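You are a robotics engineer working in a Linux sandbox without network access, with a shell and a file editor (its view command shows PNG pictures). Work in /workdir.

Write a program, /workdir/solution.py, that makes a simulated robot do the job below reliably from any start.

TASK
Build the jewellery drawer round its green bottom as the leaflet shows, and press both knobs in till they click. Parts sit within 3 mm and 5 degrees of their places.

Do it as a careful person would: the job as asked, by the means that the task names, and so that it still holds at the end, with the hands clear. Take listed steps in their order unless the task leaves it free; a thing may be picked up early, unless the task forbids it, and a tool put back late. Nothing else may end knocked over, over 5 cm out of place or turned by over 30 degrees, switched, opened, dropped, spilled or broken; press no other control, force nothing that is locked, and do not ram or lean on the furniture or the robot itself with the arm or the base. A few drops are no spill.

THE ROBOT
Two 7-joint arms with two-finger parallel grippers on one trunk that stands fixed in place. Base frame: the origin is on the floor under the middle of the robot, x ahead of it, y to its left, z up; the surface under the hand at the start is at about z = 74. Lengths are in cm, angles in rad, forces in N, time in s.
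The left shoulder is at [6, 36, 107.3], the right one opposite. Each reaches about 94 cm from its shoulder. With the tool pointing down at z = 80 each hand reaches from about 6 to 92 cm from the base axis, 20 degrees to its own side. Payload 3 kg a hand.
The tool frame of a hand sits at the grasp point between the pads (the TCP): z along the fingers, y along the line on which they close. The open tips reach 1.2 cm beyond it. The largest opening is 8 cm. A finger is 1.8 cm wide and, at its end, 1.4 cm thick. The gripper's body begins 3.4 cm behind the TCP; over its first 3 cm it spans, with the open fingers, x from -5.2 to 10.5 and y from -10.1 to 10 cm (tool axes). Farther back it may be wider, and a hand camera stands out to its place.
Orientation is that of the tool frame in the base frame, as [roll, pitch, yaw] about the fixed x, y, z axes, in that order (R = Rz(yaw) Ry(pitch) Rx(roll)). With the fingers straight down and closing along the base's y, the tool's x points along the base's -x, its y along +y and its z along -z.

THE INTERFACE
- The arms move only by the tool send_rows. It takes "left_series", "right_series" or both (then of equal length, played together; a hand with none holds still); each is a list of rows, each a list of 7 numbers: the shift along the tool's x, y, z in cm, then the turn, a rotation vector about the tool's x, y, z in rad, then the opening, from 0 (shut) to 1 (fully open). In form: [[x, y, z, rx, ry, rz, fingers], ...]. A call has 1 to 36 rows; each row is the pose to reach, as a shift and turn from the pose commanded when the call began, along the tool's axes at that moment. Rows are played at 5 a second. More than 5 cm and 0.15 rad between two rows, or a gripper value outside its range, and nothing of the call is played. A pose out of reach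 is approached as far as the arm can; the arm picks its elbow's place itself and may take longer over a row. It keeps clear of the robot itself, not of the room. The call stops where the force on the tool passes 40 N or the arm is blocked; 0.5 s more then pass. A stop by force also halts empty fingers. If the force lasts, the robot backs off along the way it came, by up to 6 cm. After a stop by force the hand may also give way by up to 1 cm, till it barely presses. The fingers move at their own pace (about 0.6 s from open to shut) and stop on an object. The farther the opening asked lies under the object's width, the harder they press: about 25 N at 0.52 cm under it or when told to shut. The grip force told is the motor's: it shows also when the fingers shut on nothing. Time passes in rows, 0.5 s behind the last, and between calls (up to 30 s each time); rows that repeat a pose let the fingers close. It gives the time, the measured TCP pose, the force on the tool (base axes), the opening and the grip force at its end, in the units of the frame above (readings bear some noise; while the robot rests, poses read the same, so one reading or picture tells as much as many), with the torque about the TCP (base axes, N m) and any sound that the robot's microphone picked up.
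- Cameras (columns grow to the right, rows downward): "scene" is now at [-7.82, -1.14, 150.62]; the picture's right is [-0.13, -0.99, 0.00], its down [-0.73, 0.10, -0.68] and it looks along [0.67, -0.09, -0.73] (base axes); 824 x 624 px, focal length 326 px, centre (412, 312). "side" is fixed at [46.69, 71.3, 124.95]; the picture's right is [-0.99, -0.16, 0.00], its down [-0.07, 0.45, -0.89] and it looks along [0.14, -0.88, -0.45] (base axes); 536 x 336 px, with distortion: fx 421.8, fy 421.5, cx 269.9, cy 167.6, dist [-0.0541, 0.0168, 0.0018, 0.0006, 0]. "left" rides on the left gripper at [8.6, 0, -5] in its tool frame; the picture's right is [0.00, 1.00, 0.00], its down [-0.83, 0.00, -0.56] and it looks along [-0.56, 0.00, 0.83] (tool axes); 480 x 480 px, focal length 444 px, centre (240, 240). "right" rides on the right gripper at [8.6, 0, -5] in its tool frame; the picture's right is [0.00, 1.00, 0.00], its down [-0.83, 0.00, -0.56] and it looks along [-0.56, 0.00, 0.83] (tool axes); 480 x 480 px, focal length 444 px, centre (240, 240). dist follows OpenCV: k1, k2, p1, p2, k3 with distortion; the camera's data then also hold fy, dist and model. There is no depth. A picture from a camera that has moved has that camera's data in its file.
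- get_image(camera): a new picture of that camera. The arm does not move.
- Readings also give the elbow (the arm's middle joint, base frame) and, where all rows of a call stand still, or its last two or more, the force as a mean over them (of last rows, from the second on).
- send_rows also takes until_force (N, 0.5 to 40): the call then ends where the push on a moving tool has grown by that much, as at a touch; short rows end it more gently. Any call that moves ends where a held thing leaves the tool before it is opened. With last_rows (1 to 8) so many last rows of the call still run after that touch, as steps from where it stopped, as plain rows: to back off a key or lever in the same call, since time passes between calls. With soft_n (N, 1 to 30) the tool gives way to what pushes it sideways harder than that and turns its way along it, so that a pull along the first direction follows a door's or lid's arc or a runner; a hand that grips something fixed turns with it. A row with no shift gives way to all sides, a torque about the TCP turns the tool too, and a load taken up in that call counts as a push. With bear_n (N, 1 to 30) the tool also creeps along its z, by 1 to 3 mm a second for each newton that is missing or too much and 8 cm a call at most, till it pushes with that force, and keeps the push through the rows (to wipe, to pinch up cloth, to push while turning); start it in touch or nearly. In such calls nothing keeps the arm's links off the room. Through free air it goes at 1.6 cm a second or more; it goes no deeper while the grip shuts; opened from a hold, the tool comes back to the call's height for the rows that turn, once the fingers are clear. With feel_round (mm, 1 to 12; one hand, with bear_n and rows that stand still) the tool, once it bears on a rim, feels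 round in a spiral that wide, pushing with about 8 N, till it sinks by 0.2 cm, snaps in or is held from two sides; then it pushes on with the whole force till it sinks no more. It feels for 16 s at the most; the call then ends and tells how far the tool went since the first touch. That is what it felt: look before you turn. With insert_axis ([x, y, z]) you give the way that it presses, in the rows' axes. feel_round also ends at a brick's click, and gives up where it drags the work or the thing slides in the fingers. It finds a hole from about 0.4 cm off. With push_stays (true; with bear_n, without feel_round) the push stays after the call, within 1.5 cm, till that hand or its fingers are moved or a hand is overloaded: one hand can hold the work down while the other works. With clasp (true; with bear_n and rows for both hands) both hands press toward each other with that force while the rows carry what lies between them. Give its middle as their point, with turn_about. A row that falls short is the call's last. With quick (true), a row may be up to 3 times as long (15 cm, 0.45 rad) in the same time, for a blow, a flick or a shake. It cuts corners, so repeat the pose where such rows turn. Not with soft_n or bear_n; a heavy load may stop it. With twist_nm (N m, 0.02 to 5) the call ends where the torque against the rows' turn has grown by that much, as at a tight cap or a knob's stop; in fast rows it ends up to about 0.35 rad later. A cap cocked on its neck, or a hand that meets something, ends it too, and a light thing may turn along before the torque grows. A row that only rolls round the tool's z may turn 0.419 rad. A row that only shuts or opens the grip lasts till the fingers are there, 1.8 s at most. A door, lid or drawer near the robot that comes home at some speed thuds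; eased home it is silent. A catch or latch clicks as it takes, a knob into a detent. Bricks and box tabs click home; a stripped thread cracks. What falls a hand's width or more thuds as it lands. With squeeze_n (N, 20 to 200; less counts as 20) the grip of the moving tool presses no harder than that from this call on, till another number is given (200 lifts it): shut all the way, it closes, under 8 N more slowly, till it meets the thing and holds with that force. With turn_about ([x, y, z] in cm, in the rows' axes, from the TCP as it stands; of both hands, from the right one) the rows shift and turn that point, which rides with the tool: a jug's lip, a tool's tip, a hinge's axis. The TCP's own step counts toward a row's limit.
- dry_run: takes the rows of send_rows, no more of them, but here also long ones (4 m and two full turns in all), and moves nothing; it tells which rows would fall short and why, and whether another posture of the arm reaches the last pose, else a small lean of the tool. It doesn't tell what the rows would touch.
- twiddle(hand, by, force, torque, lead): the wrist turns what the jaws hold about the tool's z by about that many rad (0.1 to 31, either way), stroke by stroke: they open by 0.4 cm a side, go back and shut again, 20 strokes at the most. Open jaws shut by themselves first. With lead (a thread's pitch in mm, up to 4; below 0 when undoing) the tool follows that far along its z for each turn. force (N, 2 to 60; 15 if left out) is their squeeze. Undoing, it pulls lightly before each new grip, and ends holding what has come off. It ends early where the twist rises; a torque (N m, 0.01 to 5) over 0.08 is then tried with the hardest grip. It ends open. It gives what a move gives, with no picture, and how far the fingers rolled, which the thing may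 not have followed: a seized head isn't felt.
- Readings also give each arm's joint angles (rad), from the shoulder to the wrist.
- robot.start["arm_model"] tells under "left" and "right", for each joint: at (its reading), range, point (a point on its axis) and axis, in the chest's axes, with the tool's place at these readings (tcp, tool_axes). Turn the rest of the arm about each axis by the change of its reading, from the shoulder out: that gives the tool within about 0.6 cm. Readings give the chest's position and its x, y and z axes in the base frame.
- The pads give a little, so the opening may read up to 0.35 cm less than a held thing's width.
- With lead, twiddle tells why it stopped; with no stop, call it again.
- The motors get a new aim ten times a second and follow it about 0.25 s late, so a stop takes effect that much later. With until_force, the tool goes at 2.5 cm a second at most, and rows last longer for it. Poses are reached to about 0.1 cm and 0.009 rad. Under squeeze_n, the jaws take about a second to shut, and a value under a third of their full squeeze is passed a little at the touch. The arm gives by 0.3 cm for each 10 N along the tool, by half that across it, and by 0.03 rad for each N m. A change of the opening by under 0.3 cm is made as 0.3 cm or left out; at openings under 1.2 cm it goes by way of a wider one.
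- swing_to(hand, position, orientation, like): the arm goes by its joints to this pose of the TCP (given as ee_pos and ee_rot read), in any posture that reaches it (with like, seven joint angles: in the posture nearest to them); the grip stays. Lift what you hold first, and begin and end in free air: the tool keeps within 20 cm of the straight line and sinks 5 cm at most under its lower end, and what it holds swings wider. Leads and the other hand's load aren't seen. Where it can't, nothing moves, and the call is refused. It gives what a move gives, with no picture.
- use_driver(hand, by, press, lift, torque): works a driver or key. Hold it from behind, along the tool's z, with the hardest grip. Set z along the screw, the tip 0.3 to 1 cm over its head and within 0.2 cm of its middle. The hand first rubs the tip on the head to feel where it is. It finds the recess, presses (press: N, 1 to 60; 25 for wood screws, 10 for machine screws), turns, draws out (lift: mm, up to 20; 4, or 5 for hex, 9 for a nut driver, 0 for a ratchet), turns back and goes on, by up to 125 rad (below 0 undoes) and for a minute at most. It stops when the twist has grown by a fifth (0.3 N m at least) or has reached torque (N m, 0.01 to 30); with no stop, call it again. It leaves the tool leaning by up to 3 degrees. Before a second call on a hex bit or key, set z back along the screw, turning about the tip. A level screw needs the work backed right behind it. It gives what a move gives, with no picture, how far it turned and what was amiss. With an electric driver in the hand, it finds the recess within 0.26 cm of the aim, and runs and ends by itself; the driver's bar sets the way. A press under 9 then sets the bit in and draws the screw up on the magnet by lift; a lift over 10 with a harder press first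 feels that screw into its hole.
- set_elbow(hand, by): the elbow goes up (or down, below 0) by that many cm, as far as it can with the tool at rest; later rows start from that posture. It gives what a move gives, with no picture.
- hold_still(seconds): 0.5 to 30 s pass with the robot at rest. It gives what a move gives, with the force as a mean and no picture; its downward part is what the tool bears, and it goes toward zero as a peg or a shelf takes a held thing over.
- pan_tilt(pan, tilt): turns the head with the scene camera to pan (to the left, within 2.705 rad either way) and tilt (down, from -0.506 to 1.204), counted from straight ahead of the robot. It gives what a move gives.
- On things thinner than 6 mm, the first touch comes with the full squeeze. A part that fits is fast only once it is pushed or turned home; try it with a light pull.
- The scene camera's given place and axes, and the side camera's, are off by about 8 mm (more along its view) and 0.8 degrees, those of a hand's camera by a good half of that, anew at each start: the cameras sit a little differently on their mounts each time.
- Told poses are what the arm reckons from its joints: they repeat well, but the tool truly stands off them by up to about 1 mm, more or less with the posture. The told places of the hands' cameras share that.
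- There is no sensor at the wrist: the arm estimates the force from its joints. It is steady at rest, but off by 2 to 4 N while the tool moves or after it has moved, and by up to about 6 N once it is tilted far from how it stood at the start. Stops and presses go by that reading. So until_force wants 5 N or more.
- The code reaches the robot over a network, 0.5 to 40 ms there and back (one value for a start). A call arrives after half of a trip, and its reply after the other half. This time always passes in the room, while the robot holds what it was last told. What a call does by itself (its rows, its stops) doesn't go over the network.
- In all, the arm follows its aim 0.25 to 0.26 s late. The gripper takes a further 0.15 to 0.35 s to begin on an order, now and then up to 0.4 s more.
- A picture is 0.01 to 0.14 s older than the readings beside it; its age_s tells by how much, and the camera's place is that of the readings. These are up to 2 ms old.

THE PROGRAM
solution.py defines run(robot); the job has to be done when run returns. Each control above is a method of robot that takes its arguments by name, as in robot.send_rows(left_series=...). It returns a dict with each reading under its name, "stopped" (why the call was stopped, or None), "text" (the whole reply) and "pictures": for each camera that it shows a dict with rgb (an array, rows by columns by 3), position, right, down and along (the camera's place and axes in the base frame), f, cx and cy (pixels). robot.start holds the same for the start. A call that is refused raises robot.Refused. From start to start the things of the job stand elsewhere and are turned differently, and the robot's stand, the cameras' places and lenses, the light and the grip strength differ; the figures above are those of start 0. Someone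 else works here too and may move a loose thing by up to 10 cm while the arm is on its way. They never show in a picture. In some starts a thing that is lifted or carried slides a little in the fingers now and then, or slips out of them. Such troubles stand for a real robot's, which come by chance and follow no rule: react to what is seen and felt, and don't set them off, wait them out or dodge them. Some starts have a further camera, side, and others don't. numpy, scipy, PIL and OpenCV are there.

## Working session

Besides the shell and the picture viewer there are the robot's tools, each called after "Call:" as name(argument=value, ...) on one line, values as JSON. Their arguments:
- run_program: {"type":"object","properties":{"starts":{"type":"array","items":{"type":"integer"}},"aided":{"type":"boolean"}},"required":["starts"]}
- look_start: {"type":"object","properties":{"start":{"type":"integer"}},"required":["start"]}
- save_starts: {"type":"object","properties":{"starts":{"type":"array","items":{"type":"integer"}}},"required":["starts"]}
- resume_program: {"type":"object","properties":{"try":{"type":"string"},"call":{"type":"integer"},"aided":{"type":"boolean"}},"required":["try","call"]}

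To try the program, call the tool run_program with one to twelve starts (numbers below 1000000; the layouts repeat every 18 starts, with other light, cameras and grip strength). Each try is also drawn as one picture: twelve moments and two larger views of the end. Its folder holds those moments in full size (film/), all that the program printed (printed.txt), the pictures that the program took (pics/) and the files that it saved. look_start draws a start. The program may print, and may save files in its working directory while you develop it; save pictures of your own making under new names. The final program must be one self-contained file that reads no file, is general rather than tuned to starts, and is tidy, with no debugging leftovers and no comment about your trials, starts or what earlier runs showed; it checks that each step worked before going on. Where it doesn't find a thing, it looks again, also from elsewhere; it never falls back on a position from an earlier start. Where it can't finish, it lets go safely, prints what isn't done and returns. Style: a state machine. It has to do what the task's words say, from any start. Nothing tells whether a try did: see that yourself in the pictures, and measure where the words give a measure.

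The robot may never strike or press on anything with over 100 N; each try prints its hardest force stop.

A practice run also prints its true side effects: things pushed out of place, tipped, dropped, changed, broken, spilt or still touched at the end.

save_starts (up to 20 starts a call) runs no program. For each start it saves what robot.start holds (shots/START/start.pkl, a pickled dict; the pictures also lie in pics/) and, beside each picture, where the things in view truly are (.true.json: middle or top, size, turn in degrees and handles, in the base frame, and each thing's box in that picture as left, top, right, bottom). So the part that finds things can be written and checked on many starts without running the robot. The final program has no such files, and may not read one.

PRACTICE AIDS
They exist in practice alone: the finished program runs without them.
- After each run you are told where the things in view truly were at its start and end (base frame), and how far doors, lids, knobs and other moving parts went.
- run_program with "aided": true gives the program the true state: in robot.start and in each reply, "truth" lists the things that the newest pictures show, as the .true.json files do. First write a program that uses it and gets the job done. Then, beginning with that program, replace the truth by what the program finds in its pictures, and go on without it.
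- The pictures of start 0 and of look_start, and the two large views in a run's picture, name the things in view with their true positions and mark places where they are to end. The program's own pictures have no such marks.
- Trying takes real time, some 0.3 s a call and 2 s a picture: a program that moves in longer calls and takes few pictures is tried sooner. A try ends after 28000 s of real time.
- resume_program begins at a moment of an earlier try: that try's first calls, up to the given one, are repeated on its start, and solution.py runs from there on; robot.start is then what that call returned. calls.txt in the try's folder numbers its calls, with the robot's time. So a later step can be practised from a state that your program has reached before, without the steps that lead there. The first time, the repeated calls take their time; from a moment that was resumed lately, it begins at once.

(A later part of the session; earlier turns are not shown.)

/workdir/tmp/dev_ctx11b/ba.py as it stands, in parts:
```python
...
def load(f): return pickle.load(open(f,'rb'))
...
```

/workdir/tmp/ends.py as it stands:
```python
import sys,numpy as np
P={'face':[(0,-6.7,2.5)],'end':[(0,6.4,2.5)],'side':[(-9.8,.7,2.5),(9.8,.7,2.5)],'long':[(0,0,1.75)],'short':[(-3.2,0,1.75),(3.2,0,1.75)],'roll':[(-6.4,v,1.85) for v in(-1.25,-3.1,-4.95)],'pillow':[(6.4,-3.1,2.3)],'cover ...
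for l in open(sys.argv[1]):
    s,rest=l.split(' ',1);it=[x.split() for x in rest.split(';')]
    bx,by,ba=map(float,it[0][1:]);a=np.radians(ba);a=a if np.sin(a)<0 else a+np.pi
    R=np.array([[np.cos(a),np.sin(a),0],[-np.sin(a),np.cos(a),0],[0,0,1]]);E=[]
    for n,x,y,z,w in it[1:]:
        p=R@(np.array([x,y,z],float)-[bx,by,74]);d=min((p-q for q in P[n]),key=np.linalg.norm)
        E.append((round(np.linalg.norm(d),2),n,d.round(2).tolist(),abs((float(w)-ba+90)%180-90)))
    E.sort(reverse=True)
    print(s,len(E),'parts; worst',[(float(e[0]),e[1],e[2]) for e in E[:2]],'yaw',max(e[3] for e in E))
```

```bash
cd /workdir && cat > tmp/last.py <<'EOF'
import sys,glob,json,os,numpy as np,cv2
run,ends=sys.argv[1],sys.argv[2]
tiles=[]
for l in open(ends):
    s=l.split()[0];bx,by=map(float,l.split(';')[0].split()[2:4])
    best=None
    fs=sorted(glob.glob(f'runs/{run}_start{s}/pics/*_[lr]*.json'),key=lambda f:int(os.path.basename(f).split('_')[0]))
    for f in fs[::-1]:
        c=json.load(open(f));p=np.array([bx,by,77])-c['position']
        z=p@c['along'];u=p@c['right']/z*444;v=p@c['down']/z*444
        if z>12 and abs(u)<110 and abs(v)<150: best=f;break
    im=cv2.imread(best[:-5]+'.png');im=cv2.resize(im,(400,400),interpolation=cv2.INTER_AREA)
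    cv2.putText(im,f'{s} {os.path.basename(best)[:-5]} of {os.path.basename(fs[-1])[:4]}',(5,18),0,.55,(0,255,255),2);tiles.append(im)
while len(tiles)%4: tiles.append(tiles[0]*0)
cv2.imwrite('tmp/a.png',np.vstack([np.hstack(tiles[i:i+4]) for i in range(0,len(tiles),4)]))
EOF
python3 tmp/last.py 040 tmp/ends040.txt
```

```text
(no output)
```

View /workdir/tmp/a.png

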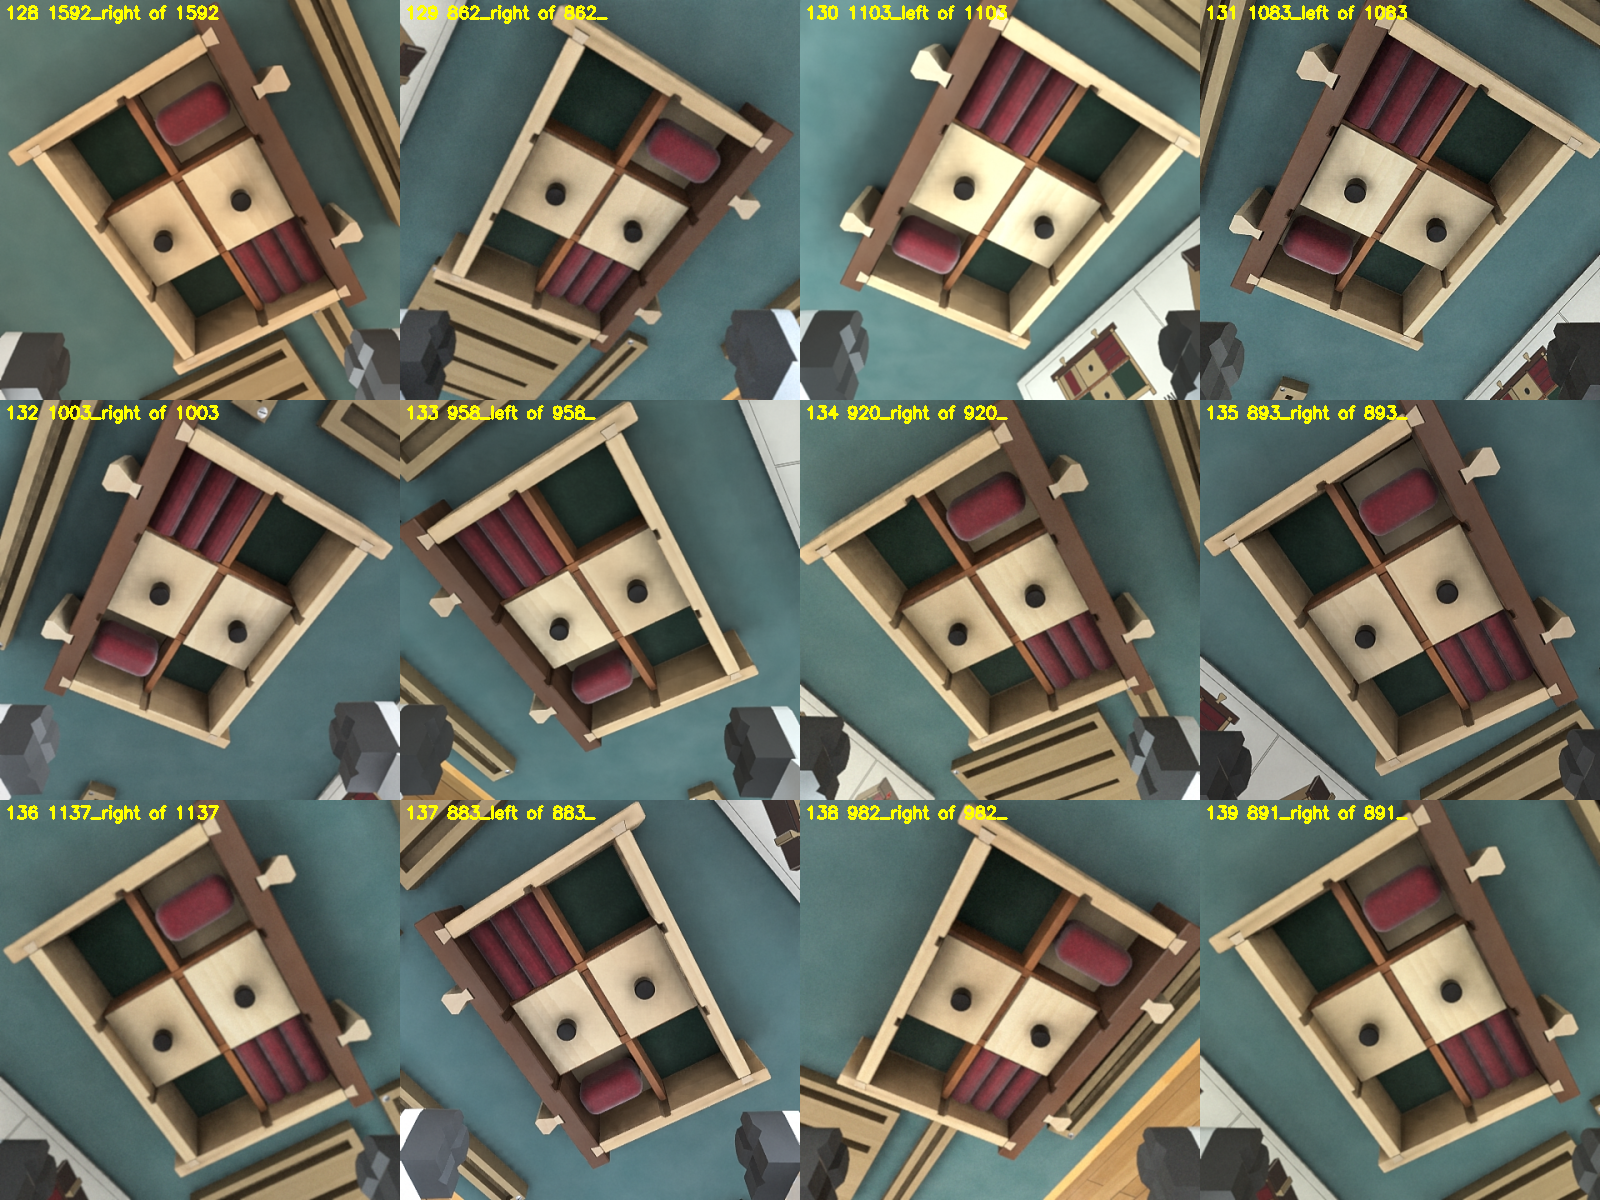

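```bash
cd /workdir && grep -n -i -E "click|snap|heard|sound" solution.py | cut -c1-170; cmp solution.py tmp/final_b.py && echo same
```

```text
1089:        self.clicks, self.load = 0, None
1101:        self.clicks += bool(re.search("heard:.*(snap|click)", reply.get("text", "")))
1787:    SNAP_IN = "snap_in"
1809:        self.approved, self.clicked, self.straightened, self.proud = set(), set(), set(), {}
1819:        print("Not done: " + ", ".join(undone) if undone else "The drawer is built and both knobs have clicked.")
1861:        return step.name in self.approved and (step.kind != "knob" or step.name in self.clicked)
2364:        arm.clicks, last, swung = 0, seat.release or -0.4, False
2378:            return State.SNAP_IN if self.height() < 0.36 + 0.04 * move.attempt else State.BACK_OUT
2398:    def snap_in(self):
2399:        """Presses the held knob in till it clicks."""
2402:            if not arm.clicks:
2404:        if arm.clicks:
2405:            self.clicked.add(self.move.seat.step.name)
2406:        return State.LET_GO if arm.clicks or self.height() < 0.3 else State.BACK_OUT
2440:        return State.PRESS_HOME if thing.kind == "pull" or (thing.kind == "knob" and not arm.clicks) else State.CHECK
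2457:                arm.clicks = 0
2462:                if arm.clicks:
2463:                    self.clicked.add(step.name)
2514:        if step.name in self.clicked:
same
```

Call:
run_program(starts=[140,141,142,143,144,145,146,147,148,149,150,151])

```text
start 140: the program ran to its end; ended at 1217 s after 937 calls; force stops 0; side effects: none; picture: runs/041_start140/film.png
truly, at the start (base frame, cm): lined drawer bottom middle [64.6, -4.6, 74.2], turned -94.0 degrees; drawer face middle [50.9, -1.9, 76.5], turned -93.0 degrees; drawer end middle [41.2, -2.0, 76.8], turned -90.0 degrees; drawer side middle [63.3, 19.5, 76.8], turned -90.0 degrees; short divider middle [63.3, 28.0, 75.6], turned -90.0 degrees; drawer side middle [63.3, 15.0, 76.8], turned -90.0 degrees; short divider middle [63.3, 23.8, 75.6], turned -90.0 degrees; long divider middle [50.8, 22.5, 75.6], turned -90.0 degrees; ring roll middle [62.9, -26.6, 75.4], turned -91.0 degrees; ring roll middle [83.0, -31.8, 75.4], turned -73.0 degrees; ring roll middle [64.0, -33.9, 75.4], turned -176.0 degrees; watch pillow middle [43.7, -24.8, 75.8], turned -1.0 degrees; small cover middle [53.6, -19.9, 74.5], turned -96.0 degrees; drawer pull middle [45.7, 26.9, 76.1], turned -47.0 degrees; small cover middle [42.8, -35.1, 74.5], turned 70.0 degrees; drawer pull middle [45.1, 13.4, 76.1], turned 88.0 degrees
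truly, at the end (base frame, cm): lined drawer bottom middle [61.2, -4.8, 74.2], turned -98.0 degrees; drawer face middle [54.5, -3.9, 76.5], turned -98.0 degrees; drawer end middle [67.6, -5.7, 76.5], turned -98.0 degrees; drawer side middle [63.3, 4.8, 76.5], turned -98.0 degrees; short divider middle [60.8, -8.0, 75.7], turned -98.0 degrees; drawer side middle [60.6, -14.7, 76.5], turned -98.0 degrees; short divider middle [61.7, -1.7, 75.7], turned -97.0 degrees; long divider middle [61.3, -4.8, 75.7], turned -98.0 degrees; ring roll middle [60.8, 1.7, 75.9], turned -98.0 degrees; ring roll middle [57.2, 2.2, 75.9], turned -98.0 degrees; ring roll middle [59.0, 2.0, 75.9], turned -98.0 degrees; watch pillow middle [57.3, -10.8, 76.3], turned 82.0 degrees; small cover middle [64.3, -5.2, 76.9], turned -98.0 degrees; drawer pull middle [52.4, -9.5, 76.9], turned -98.0 degrees; small cover middle [58.2, -4.4, 76.9], turned 82.0 degrees; drawer pull middle [54.0, 2.0, 76.9], turned -98.0 degrees
the cover has moved 0.63 cm in the fingers
pick: the knob is not in the fingers, which have shut to 0.0 cm
found the knob at [ 74.4 -19.8  74.7]
draw_out: the knob is not where it was
found the knob at [ 73.7 -20.8  74.7]
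The drawer is built and both knobs have clicked.

start 141: the program ran to its end; ended at 1127 s after 871 calls; force stops 0; side effects: none; picture: runs/041_start141/film.png
truly, at the start (base frame, cm): lined drawer bottom middle [65.8, -10.1, 74.2], turned -91.0 degrees; drawer face middle [53.9, -13.3, 76.5], turned -79.0 degrees; drawer end middle [46.2, -12.0, 76.8], turned -90.0 degrees; drawer side middle [68.3, 9.5, 76.8], turned -90.0 degrees; short divider middle [68.3, 18.0, 75.6], turned -90.0 degrees; drawer side middle [68.3, 5.0, 76.8], turned -90.0 degrees; short divider middle [68.3, 13.8, 75.6], turned -90.0 degrees; long divider middle [55.8, 12.5, 75.6], turned -90.0 degrees; ring roll middle [40.9, -16.7, 75.4], turned 94.0 degrees; ring roll middle [67.5, -27.6, 75.4], turned 133.0 degrees; ring roll middle [90.3, -44.8, 75.4], turned 151.0 degrees; watch pillow middle [80.6, -41.1, 75.8], turned 32.0 degrees; small cover middle [44.7, -30.6, 74.5], turned -19.0 degrees; drawer pull middle [50.6, 1.0, 76.1], turned 156.0 degrees; small cover middle [48.5, -41.1, 74.5], turned -63.0 degrees; drawer pull middle [45.7, -24.0, 76.1], turned 109.0 degrees
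truly, at the end (base frame, cm): lined drawer bottom middle [65.9, -10.1, 74.2], turned -92.0 degrees; drawer face middle [59.3, -9.8, 76.5], turned -92.0 degrees; drawer end middle [72.4, -10.3, 76.5], turned -92.0 degrees; drawer side middle [67.0, -0.3, 76.5], turned -92.0 degrees; short divider middle [65.9, -13.3, 75.7], turned -92.0 degrees; drawer side middle [66.4, -19.9, 76.5], turned -92.0 degrees; short divider middle [66.2, -6.9, 75.7], turned -92.0 degrees; long divider middle [66.0, -10.1, 75.7], turned -92.0 degrees; ring roll middle [63.1, -3.6, 75.9], turned 88.0 degrees; ring roll middle [64.9, -3.6, 75.9], turned 88.0 degrees; ring roll middle [61.2, -3.5, 75.9], turned 88.0 degrees; watch pillow middle [62.6, -16.3, 76.3], turned -92.0 degrees; small cover middle [62.9, -9.9, 76.9], turned -92.0 degrees; drawer pull middle [58.1, -4.0, 76.9], turned -92.0 degrees; small cover middle [69.2, -10.2, 76.9], turned -92.0 degrees; drawer pull middle [57.7, -15.6, 76.9], turned -92.0 degrees
The drawer is built and both knobs have clicked.

start 142: the program ran to its end; ended at 1069 s after 839 calls; force stops 0; side effects: none; picture: runs/041_start142/film.png
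truly, at the start (base frame, cm): lined drawer bottom middle [60.1, -10.1, 74.2], turned -89.0 degrees; drawer face middle [50.9, -8.9, 76.5], turned -87.0 degrees; drawer end middle [41.2, -7.0, 76.8], turned -90.0 degrees; drawer side middle [63.3, 14.5, 76.8], turned -90.0 degrees; short divider middle [63.3, 23.0, 75.6], turned -90.0 degrees; drawer side middle [63.3, 10.0, 76.8], turned -90.0 degrees; short divider middle [63.3, 18.8, 75.6], turned -90.0 degrees; long divider middle [50.8, 17.5, 75.6], turned -90.0 degrees; ring roll middle [53.4, -24.7, 75.4], turned 147.0 degrees; ring roll middle [45.4, -17.8, 75.4], turned 103.0 degrees; ring roll middle [73.3, -39.7, 75.4], turned 124.0 degrees; watch pillow middle [66.3, -28.4, 75.8], turned -146.0 degrees; small cover middle [40.7, -39.2, 74.5], turned 108.0 degrees; drawer pull middle [41.7, 12.4, 76.1], turned 159.0 degrees; small cover middle [44.0, -26.9, 74.5], turned -18.0 degrees; drawer pull middle [68.3, 3.7, 76.1], turned 146.0 degrees
truly, at the end (base frame, cm): lined drawer bottom middle [60.8, -11.1, 74.2], turned -89.0 degrees; drawer face middle [54.1, -11.2, 76.5], turned -89.0 degrees; drawer end middle [67.2, -10.9, 76.5], turned -89.0 degrees; drawer side middle [61.4, -1.2, 76.5], turned -89.0 degrees; short divider middle [60.9, -14.2, 75.7], turned -89.0 degrees; drawer side middle [61.6, -20.8, 76.5], turned -89.0 degrees; short divider middle [60.8, -7.8, 75.7], turned -89.0 degrees; long divider middle [60.8, -11.0, 75.7], turned -89.0 degrees; ring roll middle [55.8, -4.7, 75.9], turned 91.0 degrees; ring roll middle [59.4, -4.6, 75.9], turned 91.0 degrees; ring roll middle [57.6, -4.6, 75.9], turned 91.0 degrees; watch pillow middle [57.8, -17.6, 76.3], turned -89.0 degrees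; small cover middle [63.9, -10.9, 76.9], turned 91.0 degrees; drawer pull middle [52.8, -17.0, 76.9], turned -89.0 degrees; small cover middle [57.7, -11.0, 76.9], turned -89.0 degrees; drawer pull middle [52.6, -5.4, 76.9], turned -89.0 degrees
pick: the roll is not where it was
found the roll at [49.1 -9.3 75.4]
the knob is caught 0.44 cm over its seat
The drawer is built and both knobs have clicked.

start 143: the program ran to its end; ended at 1274 s after 991 calls; force stops 0; side effects: none; picture: runs/041_start143/film.png
truly, at the start (base frame, cm): lined drawer bottom middle [68.2, 4.7, 74.2], turned 101.0 degrees; drawer face middle [52.2, 2.2, 76.5], turned -94.0 degrees; drawer end middle [46.2, 3.0, 76.8], turned -90.0 degrees; drawer side middle [68.3, 24.5, 76.8], turned -90.0 degrees; short divider middle [68.3, 33.0, 75.6], turned -90.0 degrees; drawer side middle [68.3, 20.0, 76.8], turned -90.0 degrees; short divider middle [68.3, 28.8, 75.6], turned -90.0 degrees; long divider middle [55.8, 27.5, 75.6], turned -90.0 degrees; ring roll middle [72.9, -32.3, 75.4], turned 14.0 degrees; ring roll middle [81.1, -26.9, 75.4], turned -72.0 degrees; ring roll middle [72.1, -14.7, 75.4], turned -155.0 degrees; watch pillow middle [70.0, -24.8, 75.8], turned -154.0 degrees; small cover middle [60.2, -15.6, 74.5], turned 28.0 degrees; drawer pull middle [46.7, 36.3, 76.1], turned 141.0 degrees; small cover middle [48.7, -15.7, 74.5], turned 73.0 degrees; drawer pull middle [43.2, 1.5, 76.1], turned -91.0 degrees
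truly, at the end (base frame, cm): lined drawer bottom middle [65.0, 3.9, 74.2], turned 99.0 degrees; drawer face middle [58.4, 2.9, 76.5], turned -81.0 degrees; drawer end middle [71.5, 4.9, 76.5], turned -81.0 degrees; drawer side middle [64.3, 13.7, 76.5], turned -81.0 degrees; short divider middle [65.7, 0.7, 75.7], turned -81.0 degrees; drawer side middle [67.4, -5.7, 76.5], turned -81.0 degrees; short divider middle [64.7, 7.0, 75.7], turned -81.0 degrees; long divider middle [65.2, 3.9, 75.7], turned -81.0 degrees; ring roll middle [59.2, 9.5, 75.9], turned 99.0 degrees; ring roll middle [61.0, 9.8, 75.9], turned -81.0 degrees; ring roll middle [62.8, 10.1, 75.9], turned -81.0 degrees; watch pillow middle [63.2, -2.9, 76.3], turned -81.0 degrees; small cover middle [62.1, 3.4, 76.9], turned 99.0 degrees; drawer pull middle [58.0, -3.1, 76.9], turned -81.0 degrees; small cover middle [68.3, 4.3, 76.9], turned 99.0 degrees; drawer pull middle [56.2, 8.4, 76.9], turned -81.0 degrees
approach: the right side has slipped out of the fingers
found the right side at [67.7 19.4 76.7]
approach: the cover has slipped out of the fingers
found the cover at [65.8  1.  78.1]
approach: the knob has slipped out of the fingers
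found the knob at [ 44.7 -29.3  74.7]
the knob is caught 0.60 cm over its seat
the knob is caught 0.61 cm over its seat
the knob is caught 0.56 cm over its seat
the knob is caught 0.54 cm over its seat
the knob is caught 0.61 cm over its seat
the knob is caught 0.60 cm over its seat
the knob is caught 0.57 cm over its seat
the knob is caught 0.56 cm over its seat
the knob is caught 0.51 cm over its seat
the knob is caught 0.60 cm over its seat
set_down: something is in the way of the pull
the pull has moved 1.31 cm in the fingers
The drawer is built and both knobs have clicked.

start 144: the program ran to its end; ended at 1246 s after 934 calls; force stops 1, the hardest at 40 N; side effects: none; picture: runs/041_start144/film.png
truly, at the start (base frame, cm): lined drawer bottom middle [72.3, -22.3, 74.2], turned -21.0 degrees; drawer face middle [56.3, -11.4, 76.5], turned -96.0 degrees; drawer end middle [51.2, -12.0, 76.8], turned -90.0 degrees; drawer side middle [73.3, 9.5, 76.8], turned -90.0 degrees; short divider middle [73.3, 18.0, 75.6], turned -90.0 degrees; drawer side middle [73.3, 5.0, 76.8], turned -90.0 degrees; short divider middle [73.3, 13.8, 75.6], turned -90.0 degrees; long divider middle [60.8, 12.5, 75.6], turned -90.0 degrees; ring roll middle [49.5, -43.6, 75.4], turned 165.0 degrees; ring roll middle [57.0, -47.5, 75.4], turned -169.0 degrees; ring roll middle [73.6, -40.5, 75.4], turned -83.0 degrees; watch pillow middle [93.5, -38.8, 75.8], turned 7.0 degrees; small cover middle [52.1, -29.5, 74.5], turned -135.0 degrees; drawer pull middle [46.8, -4.2, 76.1], turned -120.0 degrees; small cover middle [57.3, -41.0, 74.5], turned -90.0 degrees; drawer pull middle [49.6, 3.9, 76.1], turned 64.0 degrees
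truly, at the end (base frame, cm): lined drawer bottom middle [65.6, -11.3, 74.2], turned -87.0 degrees; drawer face middle [58.9, -11.7, 76.5], turned -87.0 degrees; drawer end middle [72.1, -11.0, 76.5], turned -87.0 degrees; drawer side middle [65.9, -1.5, 76.5], turned -87.0 degrees; short divider middle [65.9, -14.5, 75.7], turned -87.0 degrees; drawer side middle [66.9, -21.1, 76.5], turned -87.0 degrees; short divider middle [65.6, -8.1, 75.7], turned -87.0 degrees; long divider middle [65.7, -11.3, 75.7], turned -87.0 degrees; ring roll middle [62.2, -5.0, 75.9], turned -87.0 degrees; ring roll middle [60.4, -5.1, 75.9], turned -87.0 degrees; ring roll middle [64.1, -4.9, 75.9], turned -87.0 degrees; watch pillow middle [62.9, -17.8, 76.3], turned 93.0 degrees; small cover middle [62.6, -11.5, 76.9], turned -87.0 degrees; drawer pull middle [57.3, -5.9, 76.9], turned -87.0 degrees; small cover middle [68.8, -11.1, 76.9], turned -87.0 degrees; drawer pull middle [57.8, -17.5, 76.9], turned -87.0 degrees
pick: the pillow is not free for the fingers
found the pillow at [ 93.6 -38.8  75.8]
the pillow has moved 1.42 cm in the fingers
pick: the cover is not free for the fingers
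found the cover at [ 58.8 -28.1  74.5]
the knob is caught 0.37 cm over its seat
the knob is caught 0.47 cm over its seat
The drawer is built and both knobs have clicked.

start 145: the program ran to its end; ended at 1058 s after 812 calls; force stops 0; side effects: none; picture: runs/041_start145/film.png
truly, at the start (base frame, cm): lined drawer bottom middle [66.5, 5.4, 74.2], turned -92.0 degrees; drawer face middle [56.8, 4.8, 76.5], turned -91.0 degrees; drawer end middle [46.2, 8.0, 76.8], turned -90.0 degrees; drawer side middle [68.3, 29.5, 76.8], turned -90.0 degrees; short divider middle [68.3, 38.0, 75.6], turned -90.0 degrees; drawer side middle [68.3, 25.0, 76.8], turned -90.0 degrees; short divider middle [68.3, 33.8, 75.6], turned -90.0 degrees; long divider middle [55.8, 32.5, 75.6], turned -90.0 degrees; ring roll middle [45.0, -23.2, 75.4], turned -21.0 degrees; ring roll middle [75.1, -28.3, 75.4], turned -154.0 degrees; ring roll middle [48.9, -28.4, 75.4], turned 4.0 degrees; watch pillow middle [71.4, -21.5, 75.8], turned -86.0 degrees; small cover middle [49.6, -15.4, 74.5], turned 0.0 degrees; drawer pull middle [43.8, 39.8, 76.1], turned 144.0 degrees; small cover middle [69.7, -11.6, 74.5], turned -70.0 degrees; drawer pull middle [63.4, 19.2, 76.1], turned -154.0 degrees
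truly, at the end (base frame, cm): lined drawer bottom middle [64.7, 1.1, 74.2], turned -92.0 degrees; drawer face middle [58.0, 1.3, 76.5], turned -92.0 degrees; drawer end middle [71.1, 0.9, 76.5], turned -92.0 degrees; drawer side middle [65.8, 10.9, 76.5], turned -92.0 degrees; short divider middle [64.7, -2.1, 75.7], turned -92.0 degrees; drawer side middle [65.1, -8.7, 76.5], turned -92.0 degrees; short divider middle [64.9, 4.3, 75.7], turned -92.0 degrees; long divider middle [64.8, 1.1, 75.7], turned -92.0 degrees; ring roll middle [61.9, 7.6, 75.9], turned 88.0 degrees; ring roll middle [63.7, 7.6, 75.9], turned -92.0 degrees; ring roll middle [60.1, 7.7, 75.9], turned 88.0 degrees; watch pillow middle [61.4, -5.2, 76.3], turned -92.0 degrees; small cover middle [61.6, 1.3, 76.9], turned -92.0 degrees; drawer pull middle [56.5, -4.4, 76.9], turned -92.0 degrees; small cover middle [67.8, 1.1, 76.9], turned 88.0 degrees; drawer pull middle [56.8, 7.2, 76.9], turned -92.0 degrees
the knob is caught 0.52 cm over its seat
The drawer is built and both knobs have clicked.

start 146: the program ran to its end; ended at 1195 s after 900 calls; force stops 0; side effects: none; picture: runs/041_start146/film.png
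truly, at the start (base frame, cm): lined drawer bottom middle [76.5, -1.7, 74.2], turned -92.0 degrees; drawer face middle [60.9, 0.2, 76.5], turned -87.0 degrees; drawer end middle [56.2, -2.0, 76.8], turned -90.0 degrees; drawer side middle [78.3, 19.5, 76.8], turned -90.0 degrees; short divider middle [78.3, 28.0, 75.6], turned -90.0 degrees; drawer side middle [78.3, 15.0, 76.8], turned -90.0 degrees; short divider middle [78.3, 23.8, 75.6], turned -90.0 degrees; long divider middle [65.8, 22.5, 75.6], turned -90.0 degrees; ring roll middle [83.7, -16.6, 75.4], turned 81.0 degrees; ring roll middle [55.5, -22.8, 75.4], turned -129.0 degrees; ring roll middle [65.9, -15.5, 75.4], turned 70.0 degrees; watch pillow middle [86.4, -35.9, 75.8], turned -13.0 degrees; small cover middle [65.6, -25.6, 74.5], turned -165.0 degrees; drawer pull middle [56.3, 13.3, 76.1], turned -166.0 degrees; small cover middle [77.3, -39.5, 74.5], turned 12.0 degrees; drawer pull middle [53.0, -14.2, 76.1], turned 3.0 degrees
truly, at the end (base frame, cm): lined drawer bottom middle [70.0, -1.7, 74.2], turned -92.0 degrees; drawer face middle [63.3, -1.4, 76.5], turned -92.0 degrees; drawer end middle [76.5, -1.7, 76.5], turned -92.0 degrees; drawer side middle [71.1, 8.2, 76.5], turned -91.0 degrees; short divider middle [70.0, -4.8, 75.7], turned -91.0 degrees; drawer side middle [70.5, -11.5, 76.5], turned -92.0 degrees; short divider middle [70.2, 1.6, 75.7], turned -91.0 degrees; long divider middle [70.1, -1.5, 75.7], turned -92.0 degrees; ring roll middle [67.2, 4.9, 75.9], turned 89.0 degrees; ring roll middle [65.3, 5.0, 75.9], turned -92.0 degrees; ring roll middle [69.0, 4.9, 75.9], turned 88.0 degrees; watch pillow middle [66.7, -7.9, 76.3], turned -92.0 degrees; small cover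 middle [67.1, -1.4, 76.9], turned -92.0 degrees; drawer pull middle [62.1, 4.4, 76.9], turned -92.0 degrees; small cover middle [73.2, -1.6, 76.9], turned 88.0 degrees; drawer pull middle [61.8, -7.2, 76.9], turned -92.0 degrees
slide_bottom: the bottom is not where it was
found the bottom at [72.9 -1.4 74.3]
the face has moved 0.77 cm in the fingers
the long divider has moved 0.45 cm in the fingers
the front roll stands high
the pillow has moved 0.21 cm in the fingers
The drawer is built and both knobs have clicked.

start 147: the program ran to its end; ended at 1022 s after 785 calls; force stops 0; side effects: none; picture: runs/041_start147/film.png
truly, at the start (base frame, cm): lined drawer bottom middle [68.6, -4.4, 74.2], turned -86.0 degrees; drawer face middle [52.5, -5.4, 76.5], turned -88.0 degrees; drawer end middle [46.2, -7.0, 76.8], turned -90.0 degrees; drawer side middle [68.3, 14.5, 76.8], turned -90.0 degrees; short divider middle [68.3, 23.0, 75.6], turned -90.0 degrees; drawer side middle [68.3, 10.0, 76.8], turned -90.0 degrees; short divider middle [68.3, 18.8, 75.6], turned -90.0 degrees; long divider middle [55.8, 17.5, 75.6], turned -90.0 degrees; ring roll middle [69.8, -24.5, 75.4], turned 39.0 degrees; ring roll middle [71.9, -37.9, 75.4], turned -56.0 degrees; ring roll middle [68.5, -31.2, 75.4], turned -21.0 degrees; watch pillow middle [54.7, -39.1, 75.8], turned 51.0 degrees; small cover middle [51.9, -25.2, 74.5], turned -18.0 degrees; drawer pull middle [51.2, 16.1, 76.1], turned 120.0 degrees; small cover middle [45.5, -37.1, 74.5], turned -100.0 degrees; drawer pull middle [50.0, 11.2, 76.1], turned -20.0 degrees
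truly, at the end (base frame, cm): lined drawer bottom middle [68.6, -4.3, 74.2], turned -86.0 degrees; drawer face middle [61.9, -4.8, 76.5], turned -86.0 degrees; drawer end middle [75.0, -3.8, 76.5], turned -86.0 degrees; drawer side middle [68.7, 5.5, 76.5], turned -86.0 degrees; short divider middle [68.9, -7.5, 75.7], turned -86.0 degrees; drawer side middle [70.0, -14.1, 76.5], turned -86.0 degrees; short divider middle [68.5, -1.1, 75.7], turned -86.0 degrees; long divider middle [68.7, -4.3, 75.8], turned -86.0 degrees; ring roll middle [66.9, 2.0, 75.9], turned 94.0 degrees; ring roll middle [63.2, 1.8, 75.9], turned -86.0 degrees; ring roll middle [65.1, 1.9, 75.9], turned 94.0 degrees; watch pillow middle [65.9, -10.9, 76.3], turned 94.0 degrees; small cover middle [65.6, -4.5, 76.9], turned -86.0 degrees; drawer pull middle [60.9, -10.7, 76.9], turned -86.0 degrees; small cover middle [71.7, -4.0, 76.9], turned -86.0 degrees; drawer pull middle [60.2, 0.9, 76.9], turned -86.0 degrees
The drawer is built and both knobs have clicked.

start 148: the program ran to its end; ended at 983 s after 776 calls; force stops 0; side effects: none; picture: runs/041_start148/film.png
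truly, at the start (base frame, cm): lined drawer bottom middle [63.1, 5.0, 74.2], turned 91.0 degrees; drawer face middle [46.1, 13.1, 76.5], turned -91.0 degrees; drawer end middle [41.2, 3.0, 76.8], turned -90.0 degrees; drawer side middle [63.3, 24.5, 76.8], turned -90.0 degrees; short divider middle [63.3, 33.0, 75.6], turned -90.0 degrees; drawer side middle [63.3, 20.0, 76.8], turned -90.0 degrees; short divider middle [63.3, 28.8, 75.6], turned -90.0 degrees; long divider middle [50.8, 27.5, 75.6], turned -90.0 degrees; ring roll middle [55.7, -13.9, 75.4], turned 16.0 degrees; ring roll middle [47.9, -7.1, 75.4], turned 25.0 degrees; ring roll middle [76.0, -25.0, 75.4], turned 27.0 degrees; watch pillow middle [64.8, -32.6, 75.8], turned -132.0 degrees; small cover middle [46.3, -17.1, 74.5], turned -76.0 degrees; drawer pull middle [53.3, 30.4, 76.1], turned 4.0 degrees; small cover middle [66.6, -18.4, 74.5], turned 138.0 degrees; drawer pull middle [52.2, -1.9, 76.1], turned 90.0 degrees
truly, at the end (base frame, cm): lined drawer bottom middle [61.2, 5.0, 74.2], turned 91.0 degrees; drawer face middle [54.5, 4.9, 76.5], turned -89.0 degrees; drawer end middle [67.7, 5.1, 76.5], turned -89.0 degrees; drawer side middle [61.9, 14.8, 76.5], turned -89.0 degrees; short divider middle [61.4, 1.8, 75.7], turned -89.0 degrees; drawer side middle [62.2, -4.8, 76.5], turned -89.0 degrees; short divider middle [61.3, 8.2, 75.7], turned -89.0 degrees; long divider middle [61.3, 5.0, 75.7], turned -89.0 degrees; ring roll middle [58.1, 11.4, 75.9], turned 91.0 degrees; ring roll middle [59.9, 11.4, 75.9], turned 91.0 degrees; ring roll middle [56.2, 11.4, 75.9], turned 90.0 degrees; watch pillow middle [58.2, -1.5, 76.3], turned -89.0 degrees; small cover middle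 [64.4, 5.1, 76.9], turned -89.0 degrees; drawer pull middle [53.3, -0.9, 76.9], turned -89.0 degrees; small cover middle [58.2, 5.0, 76.9], turned 91.0 degrees; drawer pull middle [53.1, 10.7, 76.9], turned -89.0 degrees
the short divider is caught 3.94 cm over its seat
The drawer is built and both knobs have clicked.

start 149: the program ran to its end; ended at 1055 s after 825 calls; force stops 0; side effects: none; picture: runs/041_start149/film.png
truly, at the start (base frame, cm): lined drawer bottom middle [62.8, 1.0, 74.2], turned -93.0 degrees; drawer face middle [46.7, 6.0, 76.5], turned -84.0 degrees; drawer end middle [41.2, 3.0, 76.8], turned -90.0 degrees; drawer side middle [63.3, 24.5, 76.8], turned -90.0 degrees; short divider middle [63.3, 33.0, 75.6], turned -90.0 degrees; drawer side middle [63.3, 20.0, 76.8], turned -90.0 degrees; short divider middle [63.3, 28.8, 75.6], turned -90.0 degrees; long divider middle [50.8, 27.5, 75.6], turned -90.0 degrees; ring roll middle [41.8, -17.0, 75.4], turned 124.0 degrees; ring roll middle [63.2, -18.1, 75.4], turned -94.0 degrees; ring roll middle [71.0, -20.8, 75.4], turned -1.0 degrees; watch pillow middle [65.1, -34.1, 75.8], turned -21.0 degrees; small cover middle [52.4, -16.2, 74.5], turned 113.0 degrees; drawer pull middle [44.9, 23.5, 76.1], turned -129.0 degrees; small cover middle [40.4, -27.3, 74.5], turned 92.0 degrees; drawer pull middle [67.7, 15.0, 76.1], turned 33.0 degrees
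truly, at the end (base frame, cm): lined drawer bottom middle [55.8, 4.0, 74.2], turned -92.0 degrees; drawer face middle [49.2, 4.2, 76.5], turned -92.0 degrees; drawer end middle [62.3, 3.7, 76.5], turned -92.0 degrees; drawer side middle [57.0, 13.8, 76.5], turned -92.0 degrees; short divider middle [55.8, 0.8, 75.7], turned -92.0 degrees; drawer side middle [56.3, -5.9, 76.5], turned -92.0 degrees; short divider middle [56.1, 7.2, 75.7], turned -92.0 degrees; long divider middle [56.0, 4.0, 75.7], turned -92.0 degrees; ring roll middle [53.0, 10.5, 75.9], turned 88.0 degrees; ring roll middle [54.8, 10.5, 75.9], turned -92.0 degrees; ring roll middle [51.2, 10.6, 75.9], turned 88.0 degrees; watch pillow middle [52.6, -2.4, 76.3], turned 88.0 degrees; small cover middle [52.9, 4.2, 76.9], turned 88.0 degrees; drawer pull middle [47.6, -1.5, 76.9], turned -92.0 degrees; small cover middle [59.0, 3.9, 76.9], turned 88.0 degrees; drawer pull middle [48.0, 10.1, 76.9], turned -92.0 degrees
the knob is caught 0.51 cm over its seat
The drawer is built and both knobs have clicked.

start 150: the program ran to its end; ended at 1107 s after 817 calls; force stops 0; side effects: none; picture: runs/041_start150/film.png
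truly, at the start (base frame, cm): lined drawer bottom middle [66.9, -8.2, 74.2], turned -80.0 degrees; drawer face middle [56.0, -2.1, 76.5], turned -93.0 degrees; drawer end middle [51.2, -7.0, 76.8], turned -90.0 degrees; drawer side middle [73.3, 14.5, 76.8], turned -90.0 degrees; short divider middle [73.3, 23.0, 75.6], turned -90.0 degrees; drawer side middle [73.3, 10.0, 76.8], turned -90.0 degrees; short divider middle [73.3, 18.8, 75.6], turned -90.0 degrees; long divider middle [60.8, 17.5, 75.6], turned -90.0 degrees; ring roll middle [68.7, -27.0, 75.4], turned -147.0 degrees; ring roll middle [59.5, -32.9, 75.4], turned -18.0 degrees; ring roll middle [58.5, -25.7, 75.4], turned -90.0 degrees; watch pillow middle [89.3, -40.5, 75.8], turned 77.0 degrees; small cover middle [69.6, -43.2, 74.5], turned -58.0 degrees; drawer pull middle [47.2, 9.7, 76.1], turned 104.0 degrees; small cover middle [52.0, -42.4, 74.5], turned -63.0 degrees; drawer pull middle [79.9, 3.8, 76.1], turned 123.0 degrees
truly, at the end (base frame, cm): lined drawer bottom middle [64.1, -5.7, 74.2], turned -87.0 degrees; drawer face middle [57.5, -6.1, 76.5], turned -87.0 degrees; drawer end middle [70.6, -5.3, 76.5], turned -87.0 degrees; drawer side middle [64.4, 4.1, 76.5], turned -87.0 degrees; short divider middle [64.4, -8.9, 75.7], turned -87.0 degrees; drawer side middle [65.4, -15.5, 76.5], turned -87.0 degrees; short divider middle [64.1, -2.5, 75.7], turned -87.0 degrees; long divider middle [64.2, -5.6, 75.7], turned -87.0 degrees; ring roll middle [60.8, 0.6, 75.9], turned -87.0 degrees; ring roll middle [58.9, 0.5, 75.9], turned -87.0 degrees; ring roll middle [62.7, 0.7, 75.9], turned -87.0 degrees; watch pillow middle [61.3, -12.2, 76.3], turned 93.0 degrees; small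 cover middle [67.3, -5.4, 76.9], turned -87.0 degrees; drawer pull middle [56.4, -11.9, 76.9], turned -87.0 degrees; small cover middle [61.1, -5.8, 76.9], turned -88.0 degrees; drawer pull middle [55.8, -0.3, 76.9], turned -87.0 degrees
The drawer is built and both knobs have clicked.

start 151: the program ran to its end; ended at 1089 s after 822 calls; force stops 0; side effects: none; picture: runs/041_start151/film.png
truly, at the start (base frame, cm): lined drawer bottom middle [64.7, -10.7, 74.2], turned -84.0 degrees; drawer face middle [47.6, -12.0, 76.5], turned -90.0 degrees; drawer end middle [41.2, -12.0, 76.8], turned -90.0 degrees; drawer side middle [63.3, 9.5, 76.8], turned -90.0 degrees; short divider middle [63.3, 18.0, 75.6], turned -90.0 degrees; drawer side middle [63.3, 5.0, 76.8], turned -90.0 degrees; short divider middle [63.3, 13.8, 75.6], turned -90.0 degrees; long divider middle [50.8, 12.5, 75.6], turned -90.0 degrees; ring roll middle [52.8, -1.7, 75.4], turned -126.0 degrees; ring roll middle [63.3, -31.8, 75.4], turned -106.0 degrees; ring roll middle [58.4, -25.8, 75.4], turned -4.0 degrees; watch pillow middle [84.5, -33.4, 75.8], turned 160.0 degrees; small cover middle [44.1, -35.1, 74.5], turned -166.0 degrees; drawer pull middle [76.7, 21.0, 76.1], turned -50.0 degrees; small cover middle [44.9, -45.1, 74.5], turned 21.0 degrees; drawer pull middle [62.9, 24.2, 76.1], turned 175.0 degrees
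truly, at the end (base frame, cm): lined drawer bottom middle [60.7, -9.7, 74.2], turned -94.0 degrees; drawer face middle [54.0, -9.2, 76.5], turned -94.0 degrees; drawer end middle [67.1, -10.0, 76.5], turned -94.0 degrees; drawer side middle [62.0, 0.1, 76.5], turned -93.0 degrees; short divider middle [60.6, -12.8, 75.7], turned -93.0 degrees; drawer side middle [60.8, -19.5, 76.5], turned -94.0 degrees; short divider middle [61.0, -6.4, 75.7], turned -93.0 degrees; long divider middle [60.7, -9.6, 75.7], turned -94.0 degrees; ring roll middle [56.1, -2.9, 75.9], turned -94.0 degrees; ring roll middle [58.1, -3.0, 75.9], turned -94.0 degrees; ring roll middle [59.9, -3.1, 75.9], turned 86.0 degrees; watch pillow middle [57.1, -15.9, 76.3], turned 86.0 degrees; small cover middle [57.7, -9.5, 76.9], turned -93.0 degrees; drawer pull middle [52.3, -15.0, 76.9], turned -94.0 degrees; small cover middle [63.8, -9.8, 76.9], turned 86.0 degrees; drawer pull middle [53.0, -3.4, 76.9], turned -94.0 degrees
pick: the knob is not in the fingers, which have shut to 0.0 cm
found the knob at [ 66.7 -32.7  74.7]
The drawer is built and both knobs have clicked.
```

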